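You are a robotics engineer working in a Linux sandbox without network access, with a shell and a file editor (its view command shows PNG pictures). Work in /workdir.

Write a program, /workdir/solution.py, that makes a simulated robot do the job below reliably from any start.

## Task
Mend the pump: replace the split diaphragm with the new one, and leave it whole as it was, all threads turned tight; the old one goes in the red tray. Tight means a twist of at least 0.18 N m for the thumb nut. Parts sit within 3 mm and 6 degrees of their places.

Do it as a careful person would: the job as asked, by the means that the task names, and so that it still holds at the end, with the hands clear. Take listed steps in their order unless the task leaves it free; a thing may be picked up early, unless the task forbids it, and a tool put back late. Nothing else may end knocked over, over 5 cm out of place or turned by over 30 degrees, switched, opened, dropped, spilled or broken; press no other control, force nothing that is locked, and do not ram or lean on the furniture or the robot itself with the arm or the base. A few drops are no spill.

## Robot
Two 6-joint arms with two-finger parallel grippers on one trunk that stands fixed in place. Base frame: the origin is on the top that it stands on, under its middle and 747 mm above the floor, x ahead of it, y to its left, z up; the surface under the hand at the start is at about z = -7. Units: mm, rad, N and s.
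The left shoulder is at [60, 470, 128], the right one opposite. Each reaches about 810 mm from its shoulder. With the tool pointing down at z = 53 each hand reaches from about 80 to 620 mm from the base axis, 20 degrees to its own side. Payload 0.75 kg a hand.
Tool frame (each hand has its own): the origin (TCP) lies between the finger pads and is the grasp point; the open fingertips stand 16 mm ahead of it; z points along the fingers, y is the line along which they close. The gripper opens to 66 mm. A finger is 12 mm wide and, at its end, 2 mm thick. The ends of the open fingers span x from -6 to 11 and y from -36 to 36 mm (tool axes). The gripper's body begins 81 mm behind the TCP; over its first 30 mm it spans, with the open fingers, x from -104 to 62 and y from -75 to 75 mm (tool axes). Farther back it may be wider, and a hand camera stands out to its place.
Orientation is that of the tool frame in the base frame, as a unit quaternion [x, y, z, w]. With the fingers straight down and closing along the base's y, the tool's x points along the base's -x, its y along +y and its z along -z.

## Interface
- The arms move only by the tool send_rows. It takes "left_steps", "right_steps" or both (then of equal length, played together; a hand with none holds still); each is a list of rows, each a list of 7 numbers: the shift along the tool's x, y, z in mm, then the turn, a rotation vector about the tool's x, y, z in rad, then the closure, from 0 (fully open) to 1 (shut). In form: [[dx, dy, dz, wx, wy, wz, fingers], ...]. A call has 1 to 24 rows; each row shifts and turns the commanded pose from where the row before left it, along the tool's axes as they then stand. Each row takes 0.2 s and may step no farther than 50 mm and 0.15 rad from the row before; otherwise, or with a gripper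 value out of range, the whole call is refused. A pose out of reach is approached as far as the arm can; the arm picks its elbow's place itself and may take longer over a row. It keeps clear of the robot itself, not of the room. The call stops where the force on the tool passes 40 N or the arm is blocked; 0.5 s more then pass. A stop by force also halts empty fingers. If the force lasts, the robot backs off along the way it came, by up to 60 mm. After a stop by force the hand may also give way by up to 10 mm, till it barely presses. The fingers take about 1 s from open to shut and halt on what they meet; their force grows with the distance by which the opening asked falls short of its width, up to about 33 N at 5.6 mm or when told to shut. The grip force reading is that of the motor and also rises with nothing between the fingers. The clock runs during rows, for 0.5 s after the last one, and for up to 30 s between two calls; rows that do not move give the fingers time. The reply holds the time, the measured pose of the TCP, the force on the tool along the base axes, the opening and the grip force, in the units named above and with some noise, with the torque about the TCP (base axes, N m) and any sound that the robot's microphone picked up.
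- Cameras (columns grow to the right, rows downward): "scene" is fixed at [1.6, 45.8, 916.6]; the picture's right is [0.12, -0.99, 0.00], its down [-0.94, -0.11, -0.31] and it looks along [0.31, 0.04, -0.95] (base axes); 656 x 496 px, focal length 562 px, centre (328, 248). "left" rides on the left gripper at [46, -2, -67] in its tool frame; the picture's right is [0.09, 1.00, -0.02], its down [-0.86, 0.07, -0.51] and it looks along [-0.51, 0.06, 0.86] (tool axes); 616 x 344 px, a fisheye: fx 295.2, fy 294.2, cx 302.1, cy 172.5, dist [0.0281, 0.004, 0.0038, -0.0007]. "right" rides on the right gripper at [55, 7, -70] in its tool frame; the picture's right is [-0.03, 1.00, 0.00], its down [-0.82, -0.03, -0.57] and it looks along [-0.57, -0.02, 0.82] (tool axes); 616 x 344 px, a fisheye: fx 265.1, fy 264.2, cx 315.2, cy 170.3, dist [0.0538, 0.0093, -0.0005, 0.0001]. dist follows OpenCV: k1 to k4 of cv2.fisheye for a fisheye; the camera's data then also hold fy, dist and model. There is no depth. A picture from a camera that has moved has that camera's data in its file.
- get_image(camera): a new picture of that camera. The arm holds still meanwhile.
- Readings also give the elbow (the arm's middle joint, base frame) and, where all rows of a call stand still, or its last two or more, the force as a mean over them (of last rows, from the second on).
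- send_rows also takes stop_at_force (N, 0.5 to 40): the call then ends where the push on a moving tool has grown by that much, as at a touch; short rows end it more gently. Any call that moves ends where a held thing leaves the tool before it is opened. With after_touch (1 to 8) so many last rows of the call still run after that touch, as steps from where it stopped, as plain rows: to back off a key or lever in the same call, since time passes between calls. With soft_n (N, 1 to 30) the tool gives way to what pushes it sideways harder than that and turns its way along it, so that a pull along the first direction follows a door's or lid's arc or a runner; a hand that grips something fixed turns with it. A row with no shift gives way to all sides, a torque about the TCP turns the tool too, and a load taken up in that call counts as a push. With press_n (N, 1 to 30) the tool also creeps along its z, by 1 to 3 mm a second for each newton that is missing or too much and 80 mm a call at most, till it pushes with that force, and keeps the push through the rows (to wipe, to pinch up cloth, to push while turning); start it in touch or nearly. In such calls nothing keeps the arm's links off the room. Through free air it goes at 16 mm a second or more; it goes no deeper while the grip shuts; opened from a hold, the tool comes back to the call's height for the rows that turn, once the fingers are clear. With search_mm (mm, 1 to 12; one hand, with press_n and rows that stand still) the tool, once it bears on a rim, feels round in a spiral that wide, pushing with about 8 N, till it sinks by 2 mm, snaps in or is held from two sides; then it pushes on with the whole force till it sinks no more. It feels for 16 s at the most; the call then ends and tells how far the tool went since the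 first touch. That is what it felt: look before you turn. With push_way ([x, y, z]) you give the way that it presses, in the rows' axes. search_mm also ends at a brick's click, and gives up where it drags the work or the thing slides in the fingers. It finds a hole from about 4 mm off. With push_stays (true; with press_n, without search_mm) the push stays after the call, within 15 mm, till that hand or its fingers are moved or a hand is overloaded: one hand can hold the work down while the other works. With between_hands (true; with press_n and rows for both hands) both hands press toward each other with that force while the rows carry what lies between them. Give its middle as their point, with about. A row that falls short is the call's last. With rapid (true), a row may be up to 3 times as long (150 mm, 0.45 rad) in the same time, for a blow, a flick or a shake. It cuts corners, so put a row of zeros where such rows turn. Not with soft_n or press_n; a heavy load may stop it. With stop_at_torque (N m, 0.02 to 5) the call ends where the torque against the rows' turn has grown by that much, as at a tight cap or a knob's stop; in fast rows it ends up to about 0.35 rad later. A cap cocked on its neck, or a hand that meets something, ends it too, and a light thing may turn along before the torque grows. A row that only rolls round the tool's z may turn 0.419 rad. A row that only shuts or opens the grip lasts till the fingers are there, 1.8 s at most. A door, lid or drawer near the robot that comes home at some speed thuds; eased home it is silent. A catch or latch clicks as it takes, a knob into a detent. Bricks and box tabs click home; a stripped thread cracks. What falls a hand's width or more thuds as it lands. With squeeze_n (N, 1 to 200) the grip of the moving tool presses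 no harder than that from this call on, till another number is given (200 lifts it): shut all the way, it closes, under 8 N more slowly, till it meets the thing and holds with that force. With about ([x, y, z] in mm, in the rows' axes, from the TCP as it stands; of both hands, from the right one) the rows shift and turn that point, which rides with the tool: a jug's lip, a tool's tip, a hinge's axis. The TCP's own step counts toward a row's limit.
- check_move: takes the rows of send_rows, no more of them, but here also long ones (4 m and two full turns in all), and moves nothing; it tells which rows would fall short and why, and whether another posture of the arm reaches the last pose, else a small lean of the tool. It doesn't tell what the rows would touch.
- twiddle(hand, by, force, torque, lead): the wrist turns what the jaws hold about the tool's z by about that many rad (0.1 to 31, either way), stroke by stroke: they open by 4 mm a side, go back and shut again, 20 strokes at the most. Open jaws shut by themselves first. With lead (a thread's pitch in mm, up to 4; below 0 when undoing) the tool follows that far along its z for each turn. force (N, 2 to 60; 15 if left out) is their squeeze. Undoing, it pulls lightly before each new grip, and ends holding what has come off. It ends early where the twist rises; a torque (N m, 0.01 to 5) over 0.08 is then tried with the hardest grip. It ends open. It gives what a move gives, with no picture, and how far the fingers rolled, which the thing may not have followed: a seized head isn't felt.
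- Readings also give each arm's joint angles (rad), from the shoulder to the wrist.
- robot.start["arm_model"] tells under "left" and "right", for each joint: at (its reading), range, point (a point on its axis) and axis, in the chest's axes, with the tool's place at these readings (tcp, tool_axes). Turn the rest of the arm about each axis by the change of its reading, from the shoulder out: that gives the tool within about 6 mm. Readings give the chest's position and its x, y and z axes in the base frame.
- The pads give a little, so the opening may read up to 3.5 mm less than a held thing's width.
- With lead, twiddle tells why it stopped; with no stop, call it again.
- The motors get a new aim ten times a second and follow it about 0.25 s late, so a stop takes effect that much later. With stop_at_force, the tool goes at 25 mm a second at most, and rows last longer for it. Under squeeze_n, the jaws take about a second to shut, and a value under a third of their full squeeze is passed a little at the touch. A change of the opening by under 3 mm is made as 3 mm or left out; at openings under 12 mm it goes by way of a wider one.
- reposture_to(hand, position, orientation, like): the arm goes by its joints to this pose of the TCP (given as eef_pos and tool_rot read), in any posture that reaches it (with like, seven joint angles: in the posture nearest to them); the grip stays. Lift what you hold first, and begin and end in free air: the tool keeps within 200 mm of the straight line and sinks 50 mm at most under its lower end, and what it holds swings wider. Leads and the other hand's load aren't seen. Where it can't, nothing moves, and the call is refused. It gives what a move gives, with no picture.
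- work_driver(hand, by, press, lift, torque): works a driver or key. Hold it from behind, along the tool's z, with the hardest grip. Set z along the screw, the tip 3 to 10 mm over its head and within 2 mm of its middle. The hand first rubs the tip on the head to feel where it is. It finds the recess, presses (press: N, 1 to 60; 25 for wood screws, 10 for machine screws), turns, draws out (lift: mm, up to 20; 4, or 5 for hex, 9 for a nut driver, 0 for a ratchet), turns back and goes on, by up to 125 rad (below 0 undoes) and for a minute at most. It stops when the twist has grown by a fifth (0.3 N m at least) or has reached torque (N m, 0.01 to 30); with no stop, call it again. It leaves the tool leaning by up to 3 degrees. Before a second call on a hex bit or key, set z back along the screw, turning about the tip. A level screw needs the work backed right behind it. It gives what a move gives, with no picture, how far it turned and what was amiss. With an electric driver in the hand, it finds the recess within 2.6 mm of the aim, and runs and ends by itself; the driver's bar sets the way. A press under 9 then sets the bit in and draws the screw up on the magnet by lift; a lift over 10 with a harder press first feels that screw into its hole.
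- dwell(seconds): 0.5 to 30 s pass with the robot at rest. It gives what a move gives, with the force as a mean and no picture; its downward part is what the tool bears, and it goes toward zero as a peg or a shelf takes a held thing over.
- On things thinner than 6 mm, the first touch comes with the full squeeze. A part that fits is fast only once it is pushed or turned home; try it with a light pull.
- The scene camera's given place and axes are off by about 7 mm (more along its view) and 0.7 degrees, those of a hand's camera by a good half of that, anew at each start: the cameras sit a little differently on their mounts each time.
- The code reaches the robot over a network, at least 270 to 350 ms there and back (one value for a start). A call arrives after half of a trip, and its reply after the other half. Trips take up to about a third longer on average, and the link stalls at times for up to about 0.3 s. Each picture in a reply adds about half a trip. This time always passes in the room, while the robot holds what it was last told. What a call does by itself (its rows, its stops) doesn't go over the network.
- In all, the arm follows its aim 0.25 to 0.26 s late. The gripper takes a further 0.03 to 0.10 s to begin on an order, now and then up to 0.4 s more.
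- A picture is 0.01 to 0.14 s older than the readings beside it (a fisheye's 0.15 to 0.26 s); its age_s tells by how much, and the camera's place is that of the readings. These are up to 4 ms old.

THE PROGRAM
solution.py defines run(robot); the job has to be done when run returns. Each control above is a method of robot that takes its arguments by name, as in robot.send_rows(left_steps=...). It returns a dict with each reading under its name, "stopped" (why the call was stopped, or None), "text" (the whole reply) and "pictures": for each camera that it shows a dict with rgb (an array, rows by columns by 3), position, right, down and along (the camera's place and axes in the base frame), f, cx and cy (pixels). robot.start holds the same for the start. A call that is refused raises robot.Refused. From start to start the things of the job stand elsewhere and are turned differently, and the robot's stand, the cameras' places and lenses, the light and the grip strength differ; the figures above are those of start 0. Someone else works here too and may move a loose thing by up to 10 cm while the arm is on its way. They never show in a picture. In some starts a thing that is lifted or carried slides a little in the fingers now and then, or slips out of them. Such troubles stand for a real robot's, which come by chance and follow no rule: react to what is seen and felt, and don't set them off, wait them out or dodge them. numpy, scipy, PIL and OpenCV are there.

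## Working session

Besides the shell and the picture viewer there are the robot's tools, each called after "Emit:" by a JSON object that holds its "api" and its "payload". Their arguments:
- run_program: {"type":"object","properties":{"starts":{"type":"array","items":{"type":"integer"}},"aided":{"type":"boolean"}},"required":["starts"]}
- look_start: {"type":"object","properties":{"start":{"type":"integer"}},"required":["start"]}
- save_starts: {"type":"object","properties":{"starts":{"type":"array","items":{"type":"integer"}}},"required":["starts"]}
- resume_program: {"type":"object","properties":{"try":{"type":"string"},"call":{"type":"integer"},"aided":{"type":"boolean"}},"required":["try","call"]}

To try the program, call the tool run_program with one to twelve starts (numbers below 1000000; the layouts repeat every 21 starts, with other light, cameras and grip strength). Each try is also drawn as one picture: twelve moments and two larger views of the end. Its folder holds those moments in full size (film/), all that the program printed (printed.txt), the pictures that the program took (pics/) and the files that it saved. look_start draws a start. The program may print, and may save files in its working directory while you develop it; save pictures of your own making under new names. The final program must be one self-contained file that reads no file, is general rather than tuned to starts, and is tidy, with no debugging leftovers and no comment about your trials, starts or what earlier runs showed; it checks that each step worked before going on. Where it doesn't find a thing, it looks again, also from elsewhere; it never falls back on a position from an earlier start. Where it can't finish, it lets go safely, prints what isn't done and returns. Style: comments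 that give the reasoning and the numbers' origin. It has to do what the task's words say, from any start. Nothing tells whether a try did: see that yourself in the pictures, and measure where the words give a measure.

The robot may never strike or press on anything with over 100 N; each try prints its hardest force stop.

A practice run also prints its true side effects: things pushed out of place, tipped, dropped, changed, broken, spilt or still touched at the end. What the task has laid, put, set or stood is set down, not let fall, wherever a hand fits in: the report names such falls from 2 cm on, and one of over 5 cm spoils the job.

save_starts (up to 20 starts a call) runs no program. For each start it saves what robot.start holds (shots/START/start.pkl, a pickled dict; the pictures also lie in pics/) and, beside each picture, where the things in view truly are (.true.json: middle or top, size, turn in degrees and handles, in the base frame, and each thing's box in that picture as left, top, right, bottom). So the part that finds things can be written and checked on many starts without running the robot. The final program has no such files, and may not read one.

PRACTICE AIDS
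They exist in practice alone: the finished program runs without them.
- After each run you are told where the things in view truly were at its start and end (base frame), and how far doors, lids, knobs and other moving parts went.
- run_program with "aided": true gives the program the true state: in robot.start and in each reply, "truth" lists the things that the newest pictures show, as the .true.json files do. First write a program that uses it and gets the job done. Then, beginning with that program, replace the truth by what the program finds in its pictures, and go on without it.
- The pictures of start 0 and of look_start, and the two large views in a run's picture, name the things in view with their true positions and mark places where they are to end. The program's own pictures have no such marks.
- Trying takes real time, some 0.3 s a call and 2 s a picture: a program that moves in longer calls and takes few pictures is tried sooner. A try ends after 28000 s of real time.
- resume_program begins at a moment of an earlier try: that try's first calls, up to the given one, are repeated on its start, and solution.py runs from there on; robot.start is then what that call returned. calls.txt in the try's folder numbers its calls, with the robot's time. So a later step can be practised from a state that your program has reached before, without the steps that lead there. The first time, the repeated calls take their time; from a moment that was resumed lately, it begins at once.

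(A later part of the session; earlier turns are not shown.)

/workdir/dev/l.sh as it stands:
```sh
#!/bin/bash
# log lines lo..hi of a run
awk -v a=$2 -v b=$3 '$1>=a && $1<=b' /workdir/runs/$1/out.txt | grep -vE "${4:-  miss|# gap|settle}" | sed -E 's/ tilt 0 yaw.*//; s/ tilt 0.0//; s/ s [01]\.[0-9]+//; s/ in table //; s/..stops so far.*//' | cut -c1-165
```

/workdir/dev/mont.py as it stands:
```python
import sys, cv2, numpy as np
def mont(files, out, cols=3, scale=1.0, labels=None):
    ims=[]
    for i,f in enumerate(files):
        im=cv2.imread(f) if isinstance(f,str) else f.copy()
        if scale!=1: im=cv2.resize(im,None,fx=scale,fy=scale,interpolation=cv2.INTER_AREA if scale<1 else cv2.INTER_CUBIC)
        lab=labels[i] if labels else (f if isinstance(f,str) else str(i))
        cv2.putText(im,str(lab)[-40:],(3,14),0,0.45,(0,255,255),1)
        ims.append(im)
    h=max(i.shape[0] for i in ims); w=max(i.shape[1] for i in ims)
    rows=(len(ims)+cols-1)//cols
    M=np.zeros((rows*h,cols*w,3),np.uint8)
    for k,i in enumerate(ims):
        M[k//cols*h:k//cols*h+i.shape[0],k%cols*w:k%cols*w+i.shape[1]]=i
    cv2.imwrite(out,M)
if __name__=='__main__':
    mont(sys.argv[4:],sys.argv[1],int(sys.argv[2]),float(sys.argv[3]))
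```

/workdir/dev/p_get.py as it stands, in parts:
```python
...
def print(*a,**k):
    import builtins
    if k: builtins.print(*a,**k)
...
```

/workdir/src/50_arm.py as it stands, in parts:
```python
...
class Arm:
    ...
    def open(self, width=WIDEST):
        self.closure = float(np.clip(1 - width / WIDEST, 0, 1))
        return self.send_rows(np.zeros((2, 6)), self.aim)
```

Emit:
{"api": "resume_program", "payload": {"try": "067_start707", "call": 699}}

```text
start 707: the program ran to its end; ended at 1533 s after 3 calls; force stops 0; side effects: none; picture: runs/071_start707/film.png
truly, at the start (base frame, mm): air pump middle [226.0, 153.0, 36.0], turned -14.0 degrees; pump cover middle [232.0, 151.0, 37.0], turned -14.0 degrees; new diaphragm middle [317.0, 283.0, 11.0], turned 115.0 degrees; thumb nut middle [165.0, 169.0, 70.0], turned 167.0 degrees; thumb nut middle [299.0, 134.0, 70.0], turned 175.0 degrees; scrap top [301.0, -56.0, 4.0], turned -102.0 degrees; red tray middle [301.0, -56.0, 10.0], turned -102.0 degrees; air pump leaflet middle [491.0, 198.0, 133.0], turned -86.0 degrees; orange towel middle [343.0, 593.0, 21.0], its own corners [[250.0, 604.0, 1.0], [290.0, 513.0, 1.0], [357.0, 473.0, 3.0], [437.0, 666.0, 1.0]], 23% lying open; spares board middle [198.0, 357.0, 4.0], turned -141.0 degrees; teal t-shirt middle [316.0, -387.0, 35.0], its own corners (two of the hem, then the upper outer ends) [[339.0, -448.0, 1.0], [293.0, -396.0, 1.0], [329.0, -282.0, 1.0], [355.0, -364.0, 1.0]], the middle of its top edge [338.0, -372.0, 77.0], 17% lying open
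truly, at the end (base frame, mm): air pump middle [224.0, 160.0, 36.0], turned -16.0 degrees; pump cover middle [229.0, 160.0, 37.0], turned -16.0 degrees; thumb nut middle [163.0, 178.0, 69.0], turned -63.0 degrees; thumb nut middle [296.0, 139.0, 69.0], turned 138.0 degrees; split diaphragm middle [310.0, -63.0, 15.0], turned 14.0 degrees; scrap top [302.0, -56.0, 4.0], turned -102.0 degrees; air pump leaflet middle [491.0, 198.0, 133.0], turned -86.0 degrees; red tray middle [302.0, -56.0, 10.0], turned -102.0 degrees; spares board middle [198.0, 357.0, 4.0], turned -141.0 degrees
4.0
```

```bash
cd /workdir && bash dev/l.sh 067_start709 336 356 | grep -v miss | cut -c1-220
```

```text
336 789.1s r move<back_off 7 [ 327.2 -105.1   68.6] F [ 5.5  5.9 -1.6] Mz 0.03 w 21.7   
337    see old diaphragm 1.39 |u| 0.7 at [344.1 -85.6  -4.6] yaw 49.4 
338 791.5s r open<looks_at 2 [ 326.2 -105.9   68. ] F [ 1.   1.9 -4.5] Mz 0.03 w 65.9   
339 794.5s r go<views 10 [334.7 -87.  132. ] F [-3.3 -5.6 -2.7] Mz 0.04 w 65.9   
340 # search 0.71 [348. -86.] -86.0
340 ## STEP 10 fit the new diaphragm t 794.5 cpu 75
341 799.7s r go<rest 17 [ 259.2 -587.4  217.8] F [ 2.2 -0.6 -1.6] Mz -0.01 w 65.9   
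342 801.9s l open<reach_for 2 [261.5 582.1 223.6] F [-0.3  0.4  0.2] Mz 0.01 w 22.0   
343 806.7s l go<reach_for 20 [142.1 310.1  89.2] F [-1.   2.8  0. ] Mz 0.01 w 22.0   
344    see new diaphragm 1.00 |u| 0.4 at [141.5 310.3  -6.8] yaw -90.0 
345 809.3s l move<reach_for 6 [143.2 310.2  43.3] F [-0.3 -1.2  3.2] Mz 0.0 w 22.0   
346    see new diaphragm 1.00 |u| 1.1 at [141.5 310.3  -6.9] yaw -90.0 
347 811.9s l move<reach_for 6 [143.3 308.7  21.5] F [-1.1 -0.2  2.9] Mz 0.02 w 22.0   
348 813.2s l open<pinch 2 [143.1 308.2  22.1] F [-0.8 -0.7  6.5] Mz -0.04 w 1.9  stopped in row 1 (left hand): the force on the tool passed its limit at 48 N (the re
348 # FAILED the left hand has run into something or lost its grip
349 815.0s l open<free_hands 2 [143.1 308.1  22.2] F [0.6 0.6 0.5] Mz -0.04 w 17.9   
350 817.5s l move<back_off 8 [143.  309.4  80.4] F [-0.1 -1.9 -4.9] Mz 0.0 w 17.9   
351 820.2s l open<looks_at 2 [143.1 309.4  80.4] F [ 1.2 -2.8  0.6] Mz -0.01 w 65.5   
352 824.5s l go<views 17 [124.5 276.  113.9] F [ 0.   6.5 -2.5] Mz -0.04 w 65.5   
354 829.2s l go<views 17 [197.3 330.4 101.9] F [ 5.  -3.6  0.1] Mz -0.09 w 65.5   
356 832.7s l go<views 10 [158.9 267.  122.3] F [-0.7  4.4 -1.2] Mz 0.04 w 65.5   
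```

```bash
cd /workdir && bash dev/l.sh 067_start709 356 385 | grep -v miss | cut -c1-170; ls runs/067_start709/ov | sed -n '/0346/,/0370/p' | head -12 | tr '\n' ' '; python3 dev/mont.py view/a.jpg 3 0.5 $(ls runs/067_start709/ov/*.jpg | awk -F/ '{n=substr($4,1,4)+0; if(n>=346 && n<=366) print}' | head -9)
```

```text
356 832.7s l go<views 10 [158.9 267.  122.3] F [-0.7  4.4 -1.2] Mz 0.04 w 65.5   
357 # search 0.94 [145.5 312.3] -90.02
357    see new diaphragm 0.98 |u| 0.5 at [147.  313.1  -7.6] yaw -90.0 
357    see new diaphragm 1.00 |u| 0.8 at [146.4 312.7  -6.8] yaw -90.0 
357    see new diaphragm 1.00 |u| 0.6 at [146.4 312.6  -6.5] yaw -90.0 
357    see new diaphragm 0.98 |u| 0.2 at [146.4 312.6  -6.5] yaw -90.0 
357 # examine new diaphragm 0.0 0.99
357    see new diaphragm 0.83 |u| 0.7 at [147.6 308.8   6.2] yaw -159.2 tilt 136.0 
357 # search 0.92 [139.5 306.3] -90.02
358 837.4s l open<reach_for 2 [158.9 267.  122.3] F [0.4 2.2 2.2] Mz -0.02 w 22.2   
359 843.0s l go<reach_for 24 [146.3 311.3  93. ] F [ 1.4 -6.7  1.2] Mz 0.02 w 22.2   
360 844.3s l go<reach_for 2 [146.4 311.2  92.8] F [ 2.5 -6.8  1.4] Mz 0.03 w 22.2   
361    see new diaphragm 1.00 |u| 0.9 at [146.4 312.6  -6.6] yaw -90.0 
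362 846.9s l move<reach_for 6 [147.2 310.9  45.8] F [-0.9  2.9  0.2] Mz -0.01 w 22.2   
363    see new diaphragm 1.00 |u| 1.0 at [146.4 312.6  -6.7] yaw -90.0 
364 849.4s l move<reach_for 6 [146.7 310.   23.6] F [-0.6  1.4  3.3] Mz 0.02 w 22.2   
365 851.1s l open<pinch 2 [146.5 310.2  23.2] F [-4.3  4.9  4.4] Mz -0.06 w 1.7   
366 854.1s l move<lift 11 [146.4 309.7  46.6] F [ 0.7 -1.2 -4.8] Mz 0.0 w 1.9   
367    see new diaphragm 0.07 |u| 0.7 at [145.6 312.7  16.5] yaw -74.8 tilt 0.2 in left [ 2.6  0.  30.3] 
367    see new diaphragm 0.07 |u| 0.8 at [145.6 312.7  16.5] yaw -74.8 tilt 0.2 in left [ 2.6  0.  30.3] 
367    see new diaphragm 0.10 |u| 0.5 at [145.6 312.7  16.5] yaw -74.8 tilt 0.2 in left [ 2.6  0.  30.3] 
368 856.4s l move<draw_clear 3 [146.7 310.8  46.8] F [-1.3  1.1 -3.5] Mz -0.02 w 1.9   
369 860.7s l go<come_over 17 [253.9  68.2 108.8] F [-4.4  7.8 -1.7] Mz 0.03 w 1.9   
370    see new diaphragm 0.14 |u| 0.4 at [253.9  70.6  78.9] yaw -93.9 tilt 0.4 in left [ 2.6  0.  30.3] 
370    see new diaphragm 0.17 |u| 0.8 at [253.9  70.6  78.9] yaw -93.9 tilt 0.4 in left [ 2.6  0.  30.3] 
370    see new diaphragm 0.17 |u| 0.5 at [253.9  70.6  78.9] yaw -93.9 tilt 0.4 in left [ 2.6  0.  30.3] 
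370    see pump 0.90 |u| 0.9 at [254.3  62.2  -7.3] yaw -94.3 
371 864.0s l move<insert 9 [253.6  68.7  56.8] F [-1.9  3.6 -0.5] Mz 0.03 w 4.8   
372 866.4s l home_in<line_up 8 [254.2  68.8  52.9] F [-1.   1.6  0.3] Mz 0.0 w 4.9   
373 868.9s l home_in<line_up 8 [254.7  68.1  53.7] F [-0.1  0.3  0.7] Mz -0.01 w 4.9   
374    see new diaphragm 0.91 |u| 0.7 at [255.5  70.4  23.4] yaw -94.4 tilt 0.3 in left [ 2.1  0.1 30.2] 
374    see pump 0.85 |u| 1.2 at [254.4  62.5  -7.3] yaw -94.3 
375 871.9s l home_in<line_up 8 [256.5  69.1  53.9] F [ 2.2 -1.6  1.1] Mz -0.02 w 4.9   
376 874.3s l home_in<line_up 8 [255.5  68.   54.3] F [ 2.  -2.3  2.3] Mz 0.02 w 4.9   
377 876.7s l home_in<line_up 8 [255.6  69.7  54.2] F [-1.7  2.6 -0.8] Mz 0.01 w 4.9   
378    see new diaphragm 0.98 |u| 0.2 at [256.   71.8  23.7] yaw -94.3 tilt 0.3 in left [ 2.1  0.1 30.2] 
378    see pump 0.90 |u| 0.6 at [254.4  62.5  -7.3] yaw -94.3 
379 879.7s l home_in<line_up 8 [254.4  70.3  53.4] F [-0.7  1.7 -0.1] Mz 0.01 w 4.9   
380 882.1s l home_in<line_up 8 [254.1  69.9  54.8] F [-3.6  6.8 -1. ] Mz -0.03 w 4.9   
381 884.6s l home_in<line_up 8 [255.3  68.9  53. ] F [ 2.3 -4.   1.9] Mz 0.0 w 4.9   
382    see new diaphragm 0.93 |u| 0.3 at [256.   71.1  22.3] yaw -94.3 tilt 0.3 in left [ 2.1  0.2 30.2] 
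382    see pump 0.88 |u| 0.7 at [254.5  62.5  -7.3] yaw -94.3 
382 # probe (0, 0) [-8.4  0.8 28.9]
383 887.0s l sink<insert 5 [254.9  69.6  47.4] F [ 2.2 -2.6  1.4] Mz -0.03 w 4.9   
383 # sunk [-9.  -0.1 -4.2]
384 888.8s l press<pushed_home 5 [254.7  69.7  46.4] F [ 2.3 -4.4 13.1] Mz 0.0 w 4.9   
385 890.6s l press<pushed_home 5 [254.6  69.8  45.3] F [-0.6  1.  14.1] Mz 0.01 w 4.9   ['heard: snap']
0346.jpg 0353.jpg 0355.jpg 0357.jpg 0361.jpg 0363.jpg 0367.jpg 0370.jpg 
```

View /workdir/view/a.jpg

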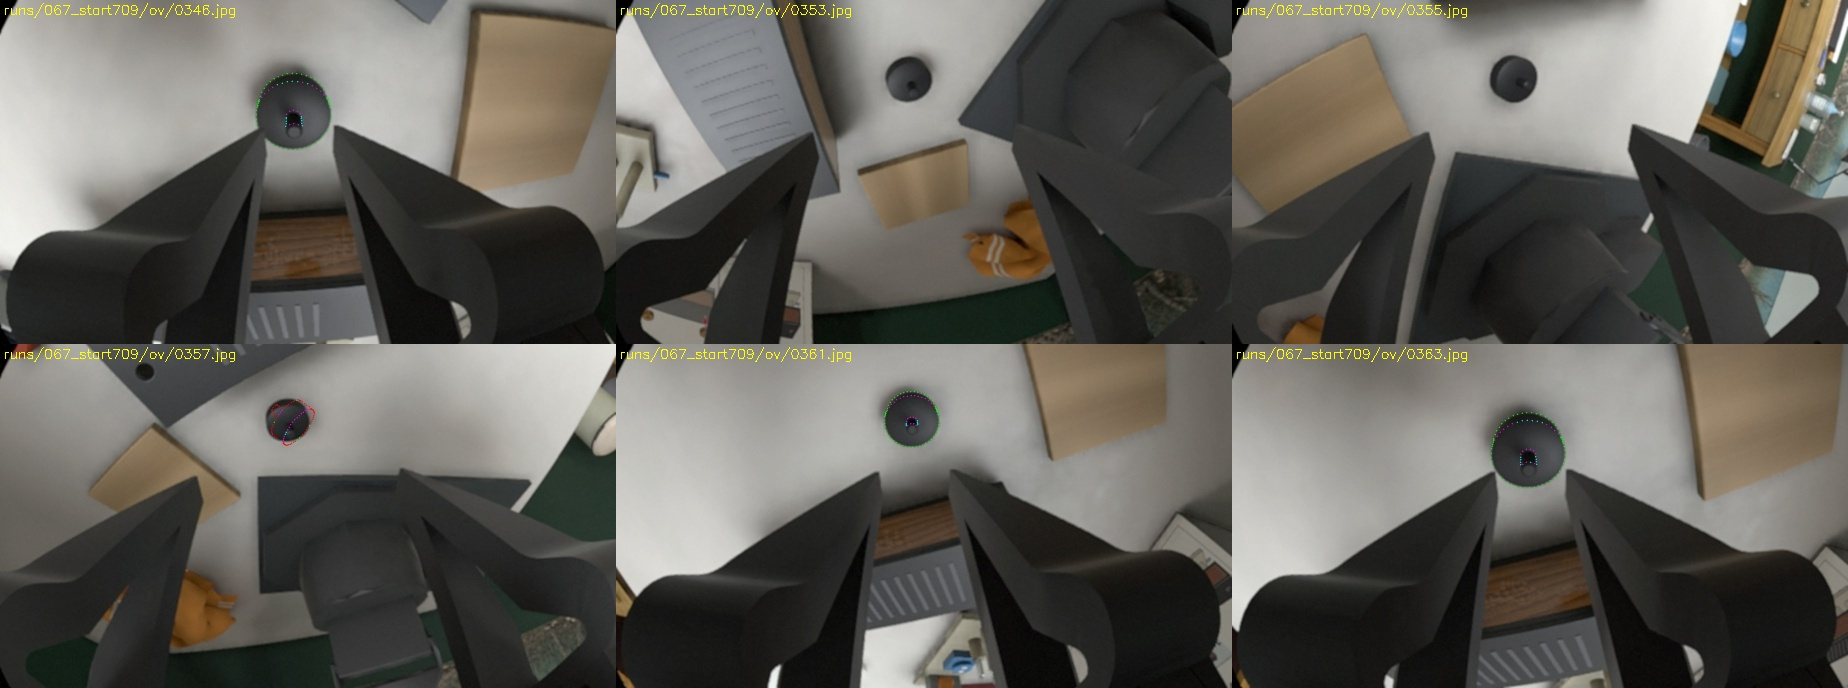

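```bash
cd /workdir && grep -n "STEP 1[34]\|FAILED" runs/067_start712/out.txt | cut -c1-150; bash dev/l.sh 067_start712 600 1100 | grep -E "probe|sunk|FAILED|see cover|see pump" | cut -c1-130 | awk 'NR<=50'
```

```text
1323:694 ## STEP 13 fit the cover t 1651.4 cpu 215
1683:837 # FAILED the cover does not go over its pins
2147:1026 # FAILED the cover does not go over its pins
2489:1171 ## STEP 14 screw the near nut tight t 2552.3 cpu 232
603    see pump 0.85 |u| 1.2 at [235.2 124.   -2.4] yaw -84.1 
607    see pump 0.83 |u| 1.0 at [235.3 124.   -2.4] yaw -84.1 
607 # probe (0, 0) [-8.   0.  30.2]
608 # sunk [-9.3 -0.4 -5.2]
630    see pump 0.91 |u| 0.3 at [234.9 124.3  -2.4] yaw -83.9 
634    see pump 0.78 |u| 1.3 at [235.  124.3  -2.4] yaw -84.0 
638    see pump 0.86 |u| 0.9 at [235.1 124.2  -2.4] yaw -84.0 
642    see pump 0.80 |u| 1.4 at [235.2 124.2  -2.4] yaw -84.0 
645    see pump 0.88 |u| 0.7 at [235.2 124.2  -2.4] yaw -84.0 
645 # probe (0, 0) [-8.9  0.4 55.2]
646 # sunk [-10.1  -0.2  -5.7]
664    see pump 0.86 |u| 1.1 at [233.7 124.6  -2.4] yaw -83.9 
668    see pump 0.81 |u| 1.2 at [233.7 124.8  -2.4] yaw -83.9 
672    see pump 0.88 |u| 0.8 at [233.7 124.9  -2.4] yaw -83.9 
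675    see pump 0.83 |u| 0.2 at [233.6 124.9  -2.4] yaw -83.9 
675 # probe (0, 0) [-44.   -0.4  54.4]
676 # sunk [-45.2  -0.7  -1.9]
680    see pump 0.79 |u| 1.9 at [231.7 129.8  -2.4] yaw -83.0 
686    see pump 0.97 |u| 0.2 at [232.  129.7  -2.4] yaw -82.9 
688    see pump 0.73 |u| 0.4 at [231.9 129.7  -2.4] yaw -83.0 
697    see pump 0.88 |u| 0.4 at [232.  129.9  -2.4] yaw -82.9 
699    see pump 0.79 |u| 0.8 at [232.  129.7  -2.4] yaw -82.9 
701    see pump 0.36 |u| 1.6 at [232.  129.7  -2.4] yaw -82.9 
701    see pump 0.74 |u| 1.0 at [235.2 129.4  -2.4] yaw -82.9 
701    see pump 0.74 |u| 0.6 at [235.4 129.4  -2.4] yaw -82.9 
701    see pump 0.43 |u| 1.4 at [248.   35.7  -2.4] yaw 97.1 
703    see pump 0.79 |u| 1.4 at [235.4 129.6  -2.4] yaw -82.8 
706    see cover 1.00 |u| 0.6 at [ -1.4 198.8  -1.9] yaw -58.9 
708    see cover 0.99 |u| 0.7 at [ -1.4 198.7  -1.9] yaw -58.8 
712    see cover 0.99 |u| 0.5 at [ -0.9 201.3  21.5] yaw -58.7 tilt 0.4 in left [ 3.4 -0.1 48.2] 
715    see pump 0.20 |u| 0.7 at [235.4 129.7  -2.3] yaw -82.8 
715    see pump 0.78 |u| 2.1 at [227.5 130.9  -2.3] yaw -82.9 
718    see cover 1.00 |u| 0.2 at [226.6 130.8  80.8] yaw -83.2 tilt 0.3 in left [ 3.4 -0.1 48.2] 
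722    see cover 0.99 |u| 0.2 at [228.  130.5  26.1] yaw -82.5 tilt 0.5 in left [ 3.4 -0.1 48.2] 
726    see cover 1.00 |u| 0.1 at [227.5 131.   26.4] yaw -82.5 tilt 0.4 in left [ 3.4 -0.1 48.2] 
730    see cover 1.00 |u| 0.1 at [227.8 131.4  26. ] yaw -82.8 tilt 0.3 in left [ 3.4 -0.1 48.2] 
734    see cover 1.00 |u| 0.1 at [228.  130.   26.5] yaw -82.9 tilt 0.4 in left [ 3.4 -0.1 48.2] 
734 # probe (0, 0) [ 0.9  0.4 28.7]
735 # sunk [1.  0.4 0.2]
740    see cover 0.98 |u| 0.9 at [228.5 129.2  25.9] yaw -83.0 tilt 0.5 in left [ 3.3 -0.1 48.3] 
743    see cover 0.98 |u| 0.6 at [227.9 129.4  25.2] yaw -82.9 tilt 0.4 in left [ 3.3 -0.1 48.3] 
743 # probe [0.9 0. ] [ 1.5  0.2 27.4]
744 # sunk [ 1.4  0.1 -0. ]
749    see cover 0.99 |u| 0.5 at [229.6 129.2  25.1] yaw -83.0 tilt 0.6 in left [ 3.3 -0.1 48.3] 
752    see cover 0.99 |u| 0.4 at [229. 130.  26.] yaw -82.9 tilt 0.6 in left [ 3.3 -0.1 48.3] 
752 # probe [0.3 0.9] [ 1.   1.4 28.2]
753 # sunk [ 0.4  1.2 -0.1]
758    see cover 0.98 |u| 0.4 at [228.7 130.9  25.9] yaw -82.6 tilt 0.5 in left [ 3.3 -0.1 48.3] 
758 # probe [-0.7  0.5] [ 0.1  1.1 28.1]
759 # sunk [-0.7  0.8  0. ]
```

```bash
cd /workdir && python3 dev/mont.py view/a.jpg 3 0.55 runs/067_start712/ov/0{697,699,701,703,715,722}.jpg; bash dev/l.sh 067_start712 694 1171 | grep -E "FAILED|see pump|search|examine" | cut -c1-130 | tail -42; grep -n "def find" -A48 src/70_job.py | grep -v DEV | head -110
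```

```text
697    see pump 0.88 |u| 0.4 at [232.  129.9  -2.4] yaw -82.9 
699    see pump 0.79 |u| 0.8 at [232.  129.7  -2.4] yaw -82.9 
701    see pump 0.36 |u| 1.6 at [232.  129.7  -2.4] yaw -82.9 
701    see pump 0.74 |u| 1.0 at [235.2 129.4  -2.4] yaw -82.9 
701 # search 0.43 [236.  129.7] -82.92
701    see pump 0.74 |u| 0.6 at [235.4 129.4  -2.4] yaw -82.9 
701 # search 0.22 [248.   35.7] -262.92
701    see pump 0.43 |u| 1.4 at [248.   35.7  -2.4] yaw 97.1 
703    see pump 0.79 |u| 1.4 at [235.4 129.6  -2.4] yaw -82.8 
715    see pump 0.20 |u| 0.7 at [235.4 129.7  -2.3] yaw -82.8 
715    see pump 0.78 |u| 2.1 at [227.5 130.9  -2.3] yaw -82.9 
837 # FAILED the cover does not go over its pins
850    see pump 0.84 |u| 1.9 at [232.4 129.5  -2.3] yaw -83.5 
855    see pump 0.75 |u| 3.0 at [231.6 129.9  -2.2] yaw -83.4 
857    see pump 0.75 |u| 2.2 at [231.2 129.9  -2.2] yaw -83.3 
859    see pump 0.36 |u| 0.9 at [231.2 129.9  -2.2] yaw -83.3 
859    see pump 0.86 |u| 0.8 at [233.8 129.9  -2.2] yaw -83.5 
861    see pump 0.73 |u| 0.9 at [233.8 130.1  -2.2] yaw -83.5 
873    see pump 0.14 |u| 1.0 at [233.8 130.1  -2.2] yaw -83.5 
873    see pump 0.69 |u| 1.7 at [227.5 131.   -2.2] yaw -83.2 
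1026 # FAILED the cover does not go over its pins
1039    see pump 0.73 |u| 1.6 at [231.7 130.4  -2.2] yaw -83.7 
1044    see pump 0.81 |u| 2.5 at [231.  130.5  -2.1] yaw -83.6 
1046    see pump 0.94 |u| 2.0 at [230.7 130.6  -2.1] yaw -83.6 
1048    see pump 0.79 |u| 5.1 at [231.1 130.5  -2.1] yaw -83.3 
1050    see pump 0.73 |u| 3.3 at [231.3 130.5  -2.1] yaw -83.2 
1062    see pump 0.28 |u| 1.4 at [231.3 130.5  -2. ] yaw -83.2 
1062    see pump 0.81 |u| 1.1 at [227.8 131.3  -2. ] yaw -83.2 
69:    def find(self, name, **options):
70-        """Looks for a thing where it was, then where the scene camera suggests, then all over."""
71-        world, was, tried = self.world, self.world.pose(name), []
72-        is_small = name not in ("pump", "cover", "tray")
73-        at_pump = name not in ("pump", "tray") and world.distance(was[None, :3, 3], ["pump"])[0] < 60
74-
75-        def places():
76-            yield was
77-            for hand in self.hands:
78-                hand.rest()
79-            yield from list(world.candidates(self.overview(), name, (300, 100), 900))
80-            yield from (at(x, y) for x in (200, 370, 20) for y in (130, -100, 300, -260, 480))
81-
82-        def shows(picture, place):
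83-            if not is_small:
84-                return world.recognise(picture, name, place, **options)
85-            fresh = list(world.candidates(picture, name, place[:2, 3], 2 * MOVED, skip=tried))      # it may roll far
86-            if at_pump and place is was:
87-                fresh += world.candidates(picture, name, world.pose("pump")[:2, 3], 90, world.top_of_pump,
88-                                          tried + fresh)
89-            tried.extend(fresh)
90-            return any(self.inspect(name, T) for T in fresh)
91-
92-        found = (at_pump and self.is_on_pins(name) or (is_small or at_pump) and self.inspect(name, was)
93-                 or any(shows(picture, place) for place in places() for picture in self.looks_at(place, (220, 270))))
94-        if found or name in world.on("pump"):             # what is nowhere else has not left the pump
95-            world.lost.discard(name)
96-        if not found:
97-            raise Failed(f"the {name} is nowhere to be seen")
98-
99:    def find_lost(self):
100-        for name in sorted(self.world.lost & set(PARTS), reverse=True):      # the pump first
101-            self.find(name)
102-
103-    def calibrate(self, hand):
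104-        """Learns where a hand's camera and fingertips truly are, from its fingers and the pump."""
105-        world = self.world
106-        if hand.calibrated:
107-            return
108-        hand.other.rest()
109-        hand.open(30)
110-        plain = (picture for place in self.parking("cover", [hand])
111-                 for picture in hand.views(place[:3, 3], [200], (0, 0.4)))
112-        if not any(world.see_fingers(picture) for picture in plain):
113-            raise Failed(f"the {hand.side} camera does not show its fingers")
114-        hand.open()
115-        world.see_fingers(hand.look())
116-        seen, roof = 0, carry(world.pose("pump"), [0, 0, ROOF])
117-        for picture in hand.views(roof, (210, 170, 150, 190, 150, 170, 150, 210, 240)):
118-            seen += world.recognise(picture, "pump", shift=12, enough=0.78)
119-            if seen == 6:
120-                break
121-        if seen < 3:
122-            world.lost.add("pump")
123-            raise Failed(f"the {hand.side} camera does not show the pump")
124-        hand.calibrated = True
125-
126-    def first_overview(self):
127-        """The table with the arms folded away, and what they still hide as it showed before."""
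128-        earlier = self.world.photograph(self.robot, "scene", self.robot.start)
129-        earlier.joints = {hand.side: hand.zero for hand in self.hands}
130-        for hand in self.hands:
131-            hand.fold_away()
132-        picture = self.overview()
133-        hidden = Plan(self.world, picture).depth == 0
134-        picture.rgb[hidden] = (earlier.rgb * np.median(picture.rgb / (earlier.rgb + 1), axis=(0, 1)))[hidden]
135-        picture.earlier = earlier
136-        return picture
137-
138-    def survey(self):
139-        world, unknown = self.world, at(-900, yaw=-np.pi / 2)
140-        world.add("leaflet", LEAFLET, "table", unknown, scaled=False)
141-        world.add("tray", TRAY, "table", unknown, scaled=False)
142-        for name, part in PARTS.items():
143-            loose = name in ("pump", "new diaphragm")
144-            world.add(name, part.shape, "table" if loose else "pump", unknown if loose else at(*part.seat))
145-        for name in STUDS:                                # a nut may sit short of tight
146-            world.thread(name, 1, 1.5)
147-        picture = self.first_overview()
```

View /workdir/view/a.jpg

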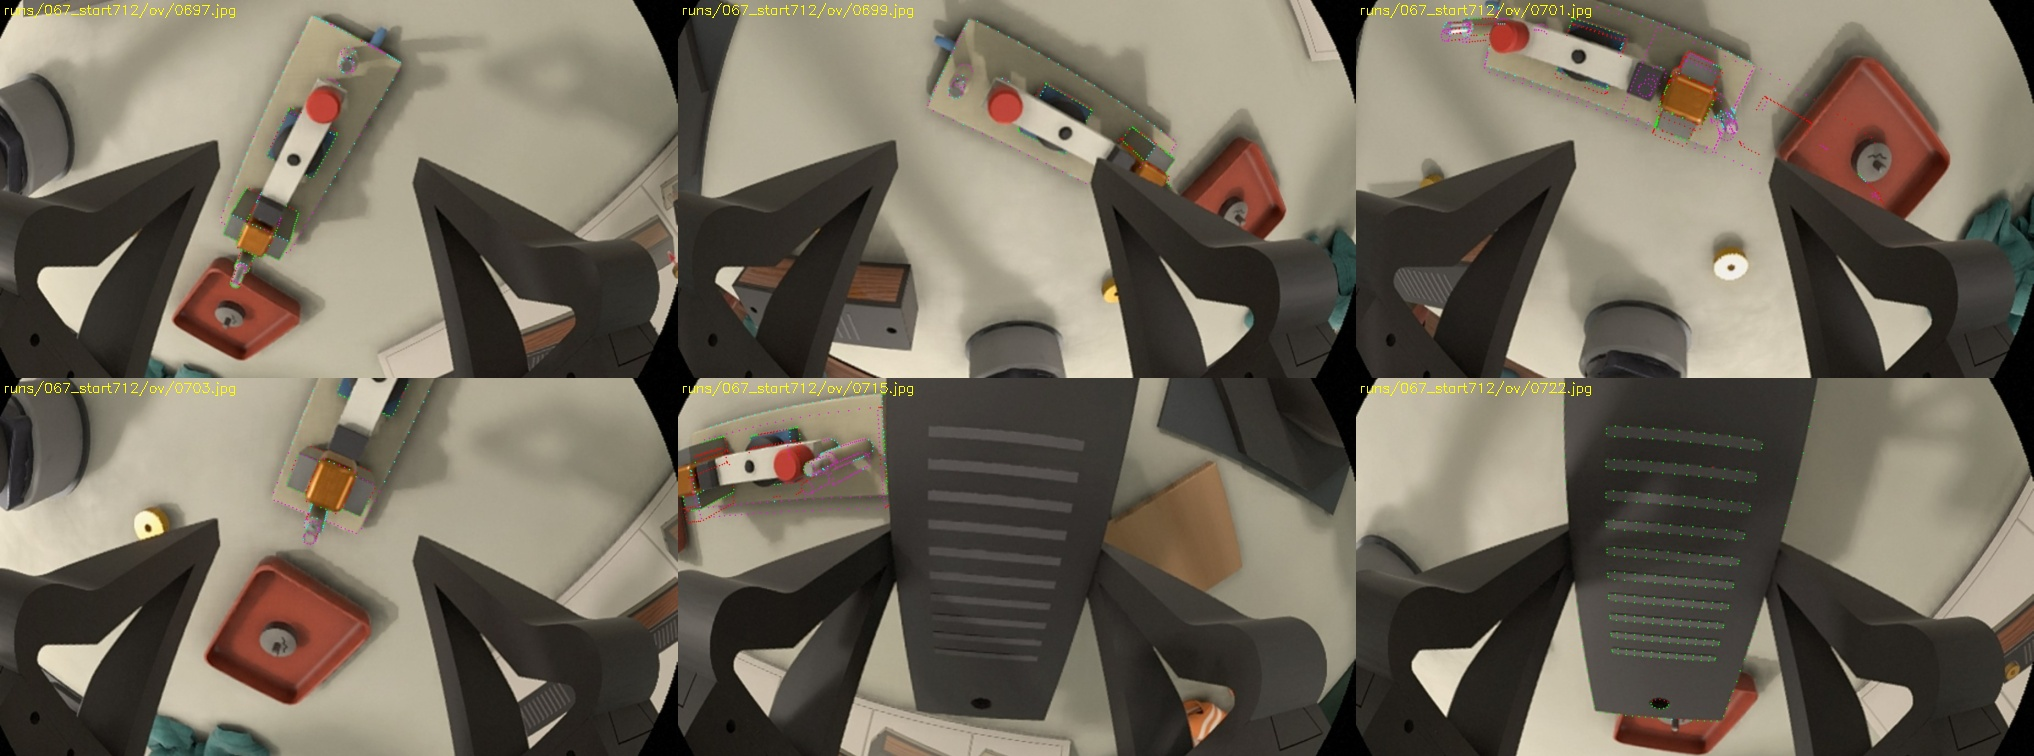

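```bash
cd /workdir && sed -n 1,223p src/40_world.py | grep -v "#DEV"
```

```text
# ---------------------------------------------------------------- what the robot knows

MOVED = 130.0                      # someone may move a thing by 100 mm; the rest is for doubt


class Failed(Exception):
    """A step can't be done."""


class Thing(NamedTuple):
    shape: Shape
    scaled: bool                   # whether it shares the pump's size
    parent: str
    anchor: np.ndarray


class World:
    """A Kalman filter over the arms' calibration, the parts' size and every thing's pose.

    A thing's pose is parent * anchor * small unknown step; the parent is the table, the pump or
    a hand. Pictures update it through the edges of the shapes.
    """

    def __init__(self):
        self.x, self.doubt, self.where = np.zeros(0), np.zeros((0, 0)), {}
        self.things, self.arms, self.lost = {}, {}, set()
        self.reset("table", [6.0], -5.0)                 # the top's height, known to about 1 cm
        self.reset("size", [0.05], 1.0)                  # all pump parts share one size
        self.scene_error = np.zeros(2)                   # the shift that sets that camera right

    def remember(self):
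        return self.x.copy(), self.doubt.copy(), dict(self.things)

    def recall(self, memory):
        self.x, self.doubt, self.things = (item.copy() for item in memory)

    def reset(self, name, sigma, value=0.0):
        if name not in self.where:
            n = len(sigma)
            self.where[name] = slice(len(self.x), len(self.x) + n)
            self.x, self.doubt = np.pad(self.x, (0, n)), np.pad(self.doubt, (0, n))
        s = self.where[name]
        self.doubt[s], self.doubt[:, s] = 0, 0
        self.x[s], self.doubt[s, s] = value, np.diag(np.square(sigma))

    def __getitem__(self, name):
        return self.x[self.where[name]]

    @property
    def size(self):
        return self["size"][0]

    @property
    def table(self):
        return self["table"][0]

    def loosen(self, name, shift=0.0, lift=0.0, tilt=0.0, turn=0.0, axes=np.eye(3)):
        """Admits that a thing may have moved, along and about its own axes or others given in these."""
        s = self.where[name]
        root = np.kron(np.eye(2), axes) * np.r_[np.broadcast_to(shift, 2), lift, np.broadcast_to(tilt, 2), turn]
        self.doubt[s, s] += root @ root.T

    def add(self, name, shape, parent, anchor, scaled=True, **doubt):
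        self.things[name] = Thing(shape, scaled, parent, anchor)
        self.put(name, parent, anchor, **doubt)

    def put(self, name, parent, anchor, **doubt):
        self.things[name] = self.things[name]._replace(parent=parent, anchor=anchor)
        self.reset(name, np.zeros(6))
        self.loosen(name, **doubt)

    def hand_to(self, name, parent, **doubt):
        """Leaves a thing where it is, but lets it ride with another parent from now on."""
        anchor = inv(self.pose(parent)) @ self.pose(name)
        if parent == "pump":
            anchor[:3, 3] /= self.size
        self.put(name, parent, anchor, **doubt)

    def on(self, parent):
        """All that rides with a parent, directly or not."""
        names = [name for name, thing in self.things.items() if thing.parent == parent]
        return names + [rider for name in names for rider in self.on(name)]

    def all_of(self, name):
        return [name] + self.on(name)

    def scale(self, name):
        return self.size if self.things[name].scaled else 1.0

    def pose(self, name):
        if name == "table":
            return frame(np.eye(3), [0, 0, self.table])
        if name in self.arms:
            return self.arms[name].pose
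        thing = self.things[name]
        anchor = thing.anchor
        if thing.parent == "pump":
            anchor = frame(anchor[:3, :3], anchor[:3, 3] * self.size)
        return self.pose(thing.parent) @ anchor @ from_six(self[name])

    def photograph(self, robot, camera, reply=None):
        picture = Picture(reply or robot.get_image(camera=camera), camera)
        picture.joints = {side: arm.q for side, arm in self.arms.items()}
        return picture

    def camera(self, picture):
        if picture.name == "scene":
            return at(*self.scene_error) @ picture.read
        arm = self.arms[picture.name]
        return arm.corrected(picture.joints[arm.side], picture.read @ inv(arm.stated_mount)) @ arm.mount

    def in_view(self, picture, name):
        return self.things[name].shape, inv(self.camera(picture)) @ self.pose(name), self.scale(name)

    def _fit(self, picture, get_edges, get_transform, need, rounds):
        """One filter update from edges; kept only if the share `need` of them was found."""
        prior, active = self.x, np.flatnonzero(self.doubt.diagonal() > 0)
        root = np.zeros((len(prior), len(active)))
        root[active] = np.linalg.cholesky(self.doubt[np.ix_(active, active)] + 1e-14 * np.eye(len(active)))
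        white, share = None, 0.0
        for _ in range(rounds):
            edges, around, T = get_edges(), self.x, get_transform()
            if edges["known"].sum() < 10:
                share = np.nan
                break
            X, points = carry(T, edges["point"]), np.c_[edges["point"], np.ones(len(edges["uv"]))]
            lens = np.stack([picture.project(X + step) - edges["uv"] for step in 0.01 * np.eye(3)], -1) * 100
            change = np.zeros((3, 4, len(prior)))
            for i in active:
                self.x = around + 1e-5 * (np.arange(len(prior)) == i)
                change[..., i] = (get_transform() - T)[:3] * 1e5
            flow = lens @ np.einsum("ijk,nj->nik", change @ root, points)
            _, strength, modes = np.linalg.svd(flow.reshape(-1, len(active)), full_matrices=False)
            modes = modes[:7][strength[:7] > 1e-3].T     # a pose and a size: seven ways to move
            flow = flow @ modes
            start = None if white is None else modes.T @ white
            if start is not None:
                edges["uv"] = edges["uv"] - flow @ start
            u, left = align(picture, edges, flow, start)
            white = modes @ u
            self.x = prior + root @ white
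            share = share_found(picture, edges, edges["uv"] + flow @ u)
            if np.abs(flow @ (u if start is None else u - start)).max() < 2.5:
                break
        if not share >= need:
            self.x = prior
        else:
            gain = root @ modes
            self.doubt = self.doubt - gain @ (np.eye(len(u)) - left) @ gain.T
        return share

    def see(self, picture, name, need=0.5):
        """Updates what is known from one thing's edges; returns the share of them found."""
        names = list(self.things)

        def edges():
            scene = [self.in_view(picture, other) for other in names]
            return visible_edges(picture, scene, names.index(name), self.hidden_by_arms(picture))

        def transform():
            _, T, size = self.in_view(picture, name)
            return T * [size, size, size, 1]

        plain = 0.67 if name == "old diaphragm" else 1.0     # it is nearly the table's grey
        share = self._fit(picture, edges, transform, need * plain, 3) / plain
        return share

    def see_whole(self, picture, name):
        """As see, but a closed pump is seen by its nuts and then its cover, whose vents look all alike."""
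        outside = [part for part in (*STUDS, "cover") if part in self.on(name)]
        shares = np.array([self.see(picture, part, 0.6 if part in STUDS else 0.5) for part in outside or [name]])
        return 0.0 if np.isnan(shares).all() else np.nanmean(shares)

    def see_fingers(self, picture):
        """Finds the camera's true place on the hand from the outline of the fingers."""
        arm = self.arms[picture.name]
        ends = np.array([(FINGER[k:k + 2] + [0, arm.width / 2, 0]) * [1, side, 1]
                         for side in (-1, 1) for k in (0, 1, 3)])
        ends[:3] = ends[:3, ::-1].copy()                 # so that all normals point outward
        t = np.linspace(0.1, 0.9, 16)[None, :, None]
        points = (ends[:, :1] + t * (ends[:, 1:] - ends[:, :1])).reshape(-1, 3)
        tangents = np.repeat(unit(ends[:, 1] - ends[:, 0]), 16, 0)

        def edges():
            uv, ahead = (picture.project(carry(inv(arm.mount), p)) for p in (points, points + tangents))
            return {"point": points, "uv": uv, "normal": unit((ahead - uv)[:, ::-1] * [1, -1]),
                    "contrast": np.tile([1.0, 0, 0], (len(uv), 1)), "known": np.ones(len(uv), bool),
                    "number": np.arange(len(uv)) // 16}

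        share = self._fit(picture, edges, lambda: inv(arm.mount), 0.85, 3)
        return share >= 0.85

    def hidden_by_arms(self, picture):
        mask = np.zeros(picture.size[::-1], np.uint8)
        if picture.name in self.arms:
            arm = self.arms[picture.name]
            corners = np.vstack([FINGER, FINGER_ROOT]) + [0, arm.width / 2, 0]
            rim = np.vstack([np.linspace(corners[i - 1], c, 8) for i, c in enumerate(corners)])
            for side in (-1, 1):
                uv = picture.project(carry(inv(arm.mount), rim * [1, side, 1]))
                cv2.fillPoly(mask, [np.round(uv).astype(np.int32)], 1)
            mask = cv2.dilate(mask, np.ones((7, 7), np.uint8))
        balls = np.vstack([self.arms[side].whole(q) for side, q in picture.joints.items() if side != picture.name])
        centres = carry(inv(self.camera(picture)), balls[:, :3])

        def hidden(uv, X):
            part = np.clip(X @ centres.T / (X * X).sum(1)[:, None], 0, 1)
            behind_arm = (np.linalg.norm(part[..., None] * X[:, None] - centres, axis=2) < balls[:, 3]).any(1)
            if picture.earlier:
                behind_arm &= self.hidden_by_arms(picture.earlier)(uv, X)
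            return (sample(mask, uv[None])[0] > 0) | behind_arm

        return hidden

    def points(self, name):
        return carry(self.pose(name), PARTS[name].shape.points() * self.size)
```

```bash
cd /workdir && grep -n "def recognise" -A32 src/45_search.py | grep -v DEV; bash dev/l.sh 067_start712 0 60 | grep -E "see pump|see cover|STEP|FAILED|fingers|go<" | cut -c1-120 | head -70
```

```text
0 ## STEP 0 find the things t 0 cpu 0
5 22.5s l go<views 16 [233.8 120.2 147. ] F [-4.2  9.4 -2.4] Mz 0.04 w 65.9   
6    see cover 0.99 |u| 5.3 at [236.2 123.9   6.4] yaw -85.8 in pump [ 0.  0. 12.] 
6    see cover 0.99 |u| 5.1 at [234.3 131.7   7.3] yaw -85.7 in pump [ 0.  0. 12.] 
6    see cover 0.99 |u| 3.5 at [232.  135.5   7.2] yaw -82.2 in pump [ 0.  0. 12.] 
6    see cover 0.10 |u| 1.8 at [265.8 127.9   7.1] yaw -113.5 in pump [ 0.  0. 12.] 
6    see cover 0.11 |u| 3.6 at [280.   13.1   7. ] yaw -50.4 in pump [ 0.  0. 12.] 
9 30.6s l go<views 8 [ 51.7 230.8 114.8] F [ 1.5 -7.3  0.1] Mz -0.11 w 30.0   
10    see fingers 0.99 |u| 2.3 
12    see fingers 1.00 |u| 0.5 
13 36.2s l go<views 8 [241.2 141.6 182.6] F [-4.8  6.1 -4.4] Mz 0.0 w 65.9   
14    see cover 0.99 |u| 2.6 at [238.  124.8  12. ] yaw -83.0 in pump [ 0.  0. 12.] 
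14    see cover 0.99 |u| 1.9 at [234.1 123.6  11.1] yaw -88.0 in pump [ 0.  0. 12.] 
15 39.6s l go<views 9 [226.1 145.8 145.5] F [ 3.  -8.1  2.1] Mz -0.01 w 65.9   
16    see cover 0.98 |u| 3.7 at [234.5 123.1   8.9] yaw -86.8 in pump [ 0.  0. 12.] 
17 43.6s l go<views 12 [228.1 118.4 127.2] F [-4.4  6.8 -2.1] Mz 0.04 w 65.9   
18    see cover 0.90 |u| 2.6 at [234.2 122.5   7.8] yaw -86.9 in pump [ 0.  0. 12.] 
19 47.3s l go<views 10 [272.4 109.  159.7] F [-6.3  7.8 -4. ] Mz 0.12 w 65.9   
20    see cover 0.94 |u| 3.2 at [231.8 124.6   6.7] yaw -85.5 in pump [ 0.  0. 12.] 
21 50.7s l go<views 9 [224.  146.7 125.5] F [ 4.7 -5.2  1. ] Mz -0.02 w 65.9   
22    see cover 0.98 |u| 2.0 at [230.9 123.7   8.5] yaw -85.0 in pump [ 0.  0. 12.] 
23 54.8s l go<views 12 [251.3 166.9 137.8] F [ 4.4 -4.1  1. ] Mz -0.08 w 65.9   
24    see cover 0.42 |u| 1.2 at [231.  123.8   9.1] yaw -84.7 in pump [ 0.  0. 12.] 
24    see cover 0.40 |u| 1.9 at [230.8 125.4   8.5] yaw -84.9 in pump [ 0.  0. 12.] 
24    see cover 0.41 |u| 1.7 at [231.3 125.5   8.6] yaw -85.0 in pump [ 0.  0. 12.] 
24    see cover 0.13 |u| 0.9 at [171.1  74.1   8.5] yaw -13.3 in pump [ 0.  0. 12.] 
24    see cover 0.12 |u| 0.3 at [269.9  -1.3   8.5] yaw -60.7 in pump [ 0.  0. 12.] 
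24 ## STEP 1 get both hands to the pump t 54.8 cpu 17
25 81.5s l go<rest 24 [329.9 392.3 195.3] F [ 1.3 -0.3 -5.3] Mz 0.06 w 65.9   
26 85.9s l go<rest 18 [262.5 577.9 232.6] F [-1.4 -1.5 -5.3] Mz 0.06 w 65.9   
29 92.3s r go<views 15 [ 393.6 -163.9  112.1] F [-2.6 -2.7 -0.1] Mz -0.01 w 30.0   
30    see fingers 1.00 |u| 1.6 
32    see fingers 0.99 |u| 1.6 
33 98.1s r go<views 10 [259.6  75.5 182.3] F [1.3 0.4 3. ] Mz 0.03 w 65.9   
34    see cover 1.00 |u| 2.4 at [234.2 125.1   9.4] yaw -83.8 in pump [ 0.  0. 12.] 
35 101.8s r go<views 11 [223.4  86.2 149.7] F [ 2.   5.3 -1.3] Mz -0.02 w 65.9   
36    see cover 0.95 |u| 1.7 at [235.6 123.4  11. ] yaw -83.2 in pump [ 0.  0. 12.] 
37 106.3s r go<views 13 [203.5 103.9 130.1] F [-0.5 -8.4 -1.8] Mz 0.04 w 65.9   
38    see cover 0.96 |u| 2.0 at [236.8 123.5  10.6] yaw -82.9 in pump [ 0.  0. 12.] 
39 109.3s r go<views 8 [251.3  74.6 160.3] F [ 8.  15.   2.7] Mz 0.11 w 65.9   
40    see cover 0.98 |u| 1.8 at [238.9 123.8   9.6] yaw -82.3 in pump [ 0.  0. 12.] 
41 113.0s r go<views 10 [211.9  75.7 121.1] F [ 1.6  4.8 -2. ] Mz -0.04 w 65.9   
42    see cover 0.99 |u| 1.5 at [239.2 123.7   9.7] yaw -82.3 in pump [ 0.  0. 12.] 
43 116.4s r go<views 9 [232.9  98.8 153. ] F [ -6.7 -18.6  -6.7] Mz -0.1 w 65.9   
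44    see cover 0.99 |u| 0.6 at [239.3 123.7   9.6] yaw -82.2 in pump [ 0.  0. 12.] 
45 120.9s r go<views 14 [ 530.4 -109.1  107.3] F [-9.1 -7.7 -1.5] Mz -0.07 w 65.9   
47 126.8s r go<views 22 [ 543.5 -121.7  104.6] F [-0.6 -1.5  0.2] Mz 0.0 w 65.9   
49 132.8s r go<views 22 [ 553.7 -113.6  126. ] F [-0.4 -0.6  1.4] Mz -0.02 w 65.9   
51 140.8s r go<views 3 [ 548.3 -122.9  144.3] F [8.8 7.3 1.9] Mz -0.03 w 65.9   
53 145.2s r go<views 14 [486.8 -90.3 172.2] F [ -8.7 -11.1  -4.3] Mz 0.11 w 65.9   
55 150.2s r go<rest 18 [ 261.  -579.8  227.7] F [ 4.4 -1.6  0.6] Mz -0.01 w 65.9   
57 155.6s r go<views 18 [ 513.9 -119.   127. ] F [-1.1  0.5  1.2] Mz 0.03 w 65.9   
59 162.1s r go<views 24 [488.  -90.3 172.8] F [ -8.7 -14.1  -5.1] Mz 0.08 w 65.9   
60 163.2s r go<views 1 [488.2 -90.5 172.9] F [-4.3 -7.5 -3.8] Mz 0.13 w 65.9   
```

```bash
cd /workdir && grep -n "def recognise" -A32 src/*.py | grep -v DEV | cut -d- -f3- ; cat > dev/cov.py <<'E'
import sys,glob,re,numpy as np
for r in sys.argv[1:]:
  for d in sorted(glob.glob(f'/workdir/runs/{r}_*')):
    try: L=open(d+'/out.txt').read().split('## STEP 13')[1].split('## STEP 14')[0].splitlines()
    except Exception: continue
    P=[]
    for l in L:
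        if '# probe' in l: break
        m=re.match(r'(\d+) +see pump ([\d.]+) \|u\| ([\d.]+) at \[ *([-\d.]+) +([-\d.]+)',l)
        if m and float(m[2])>0.55: P.append((int(m[1]),float(m[4]),float(m[5])))
    P=np.array(list({p[0]:p[1:] for p in P}.values()))
    print(d[-12:], sum('# probe' in l for l in L), np.linalg.norm(np.diff(P,axis=0),axis=1).round(1))
E
python3 dev/cov.py 064 065 066 067
```

```text
src/40_world.py:290:    def recognise_tray(self, picture, near):
        """Its colour places the tray well enough. Past a load too little of it may show to find it
        afresh; then it need only be no less red where it was."""
        was = self.pose("tray")
        red, other = Plan(self, picture, ["tray"]).filled(MARKS["tray"][0], was)
        has_stayed = bool(self.on(picture.name)) and other < max(red / 5, 0.07)
        if has_stayed and near is None:
            return True
        for T in self.candidates(picture, "tray", (was if near is None else near)[:2, 3], MOVED):
            self.lay("tray", T, 4)
            return True
        return has_stayed and red > 0.15

src/40_world.py:303:    def recognise(self, picture, name, near=None, shift=4.0, enough=0.7):
        """Finds a thing that lies on the table: where it was, close by, or where it has been put."""
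        if name == "tray":
            return self.recognise_tray(picture, near)
        before, was = self.remember(), self.pose(name)
        centre = (was if near is None else near)[:2, 3]

        def guesses():
            yield from (None, was)
            yield from self.candidates(picture, name, centre, MOVED)

        best, kept = 0.5, before
        for rank, guess in enumerate(guesses()):
            if guess is not None:
                self.lay(name, guess, shift)
            share = self.see_whole(picture, name) - 0.04 * min(rank, 2)
            if share > best:
                best, kept = share, self.remember()
            self.recall(before)
            if best > enough:
                break
        self.recall(kept)
        return kept is not before

    def has_stayed_down(self, picture, name):
        """Whether the pump stands as before now that a part is lifted. It is so light that a part
        that is not free takes it along, by 7 mm or more at that part's seat."""
        before, height = self.remember(), self.seat(name)[2, 3]
        self.loosen("pump", shift=2, lift=5, tilt=0.05, turn=0.02)
        self.see_whole(picture, "pump")
        risen = self.seat(name)[2, 3] - height
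        self.recall(before)
        return risen < 4 and self.see_whole(picture, "pump") > 0.45
064_start639 1 [0.  0.4 0.3 0.2]
064_start640 1 [0.2 0.1 0.  0.1]
064_start641 1 [0.4 0.1 0.  0.1]
064_start643 1 [0.2 0.5 0.4 0.2]
064_start644 1 [0.1 0.2 1.9 1.8]
064_start645 1 [0.  1.  0.3 0.2]
064_start646 1 [0.1 0.5 0.4 0.1]
064_start647 1 [0.3 0.2 0.  0.1]
064_start648 1 [0.3 0.3 0.1 0.2]
064_start649 1 [0.1 0.2 0.1 0.2]
064_start650 1 [0.2 0.8 0.2]
065_start642 1 [0.1 0.2 0.1 0.2]
065_start651 1 [0.2 0.1 0.  0.1]
065_start652 1 [0.5 0.2 0.  0. ]
065_start653 1 [0.8 0.9 0.8 0.4]
065_start654 1 [0.3 0.  0.1 0.1]
065_start655 1 [0.3 0.1 0.1 0.1]
065_start656 1 [0.6 0.6 0.3 0.2]
065_start657 1 [0.1 0.1 0.1 0.1]
065_start658 1 [0.3 0.2 0.1 0.1]
065_start659 1 [0.2 0.1 0.1 0. ]
065_start673 1 [0.1 0.2 0.3 0.2]
065_start680 1 [0.2 0.2 0.1 0. ]
066_start659 1 [0.2 0.2 0.2 0. ]
066_start693 1 [0.1 0.1 0.1 0. ]
066_start694 1 [0.2 0.1 0.3 0.1]
066_start695 1 [0.3 0.4 0.2 0.3]
066_start696 1 [0.2 0.1 0.1 0.1]
066_start697 1 [0.2 0.1 0.  0.1]
066_start698 1 [0.1 0.2 0.1 0.1]
066_start699 1 [0.1 0.2 0.1 0.1]
066_start700 1 [0.  0.1 0.1 0.1 0.4 0.2 0.6 0.6]
066_start701 1 [0.1 0.1 0.1 0.1]
066_start702 1 [0.2 0.5 0.4 0.1]
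066_start703 1 [0.2 0.7 0.2 0.2]
067_start693 1 [0.1 0.1 0.  0.1]
067_start704 1 [0.2 0.3 0.2 0. ]
067_start705 1 [0.1 0.2 0.1 0. ]
067_start706 1 [0.  0.1 0. ]
067_start707 1 [0.2 1.  0.6 0. ]
067_start708 1 [0.3 0.6 0.3 0. ]
067_start709 1 [1.1 0.6 0.  0.1]
067_start710 1 [0.4 0.1 0.1 0. ]
067_start711 1 [0.2 0.  0.  0.1]
067_start712 32 [0.2 3.4 0.2 8. ]
067_start713 1 [0.1 0.2 0.1]
067_start719 1 [0.2 0.1 0.1 0. ]
```

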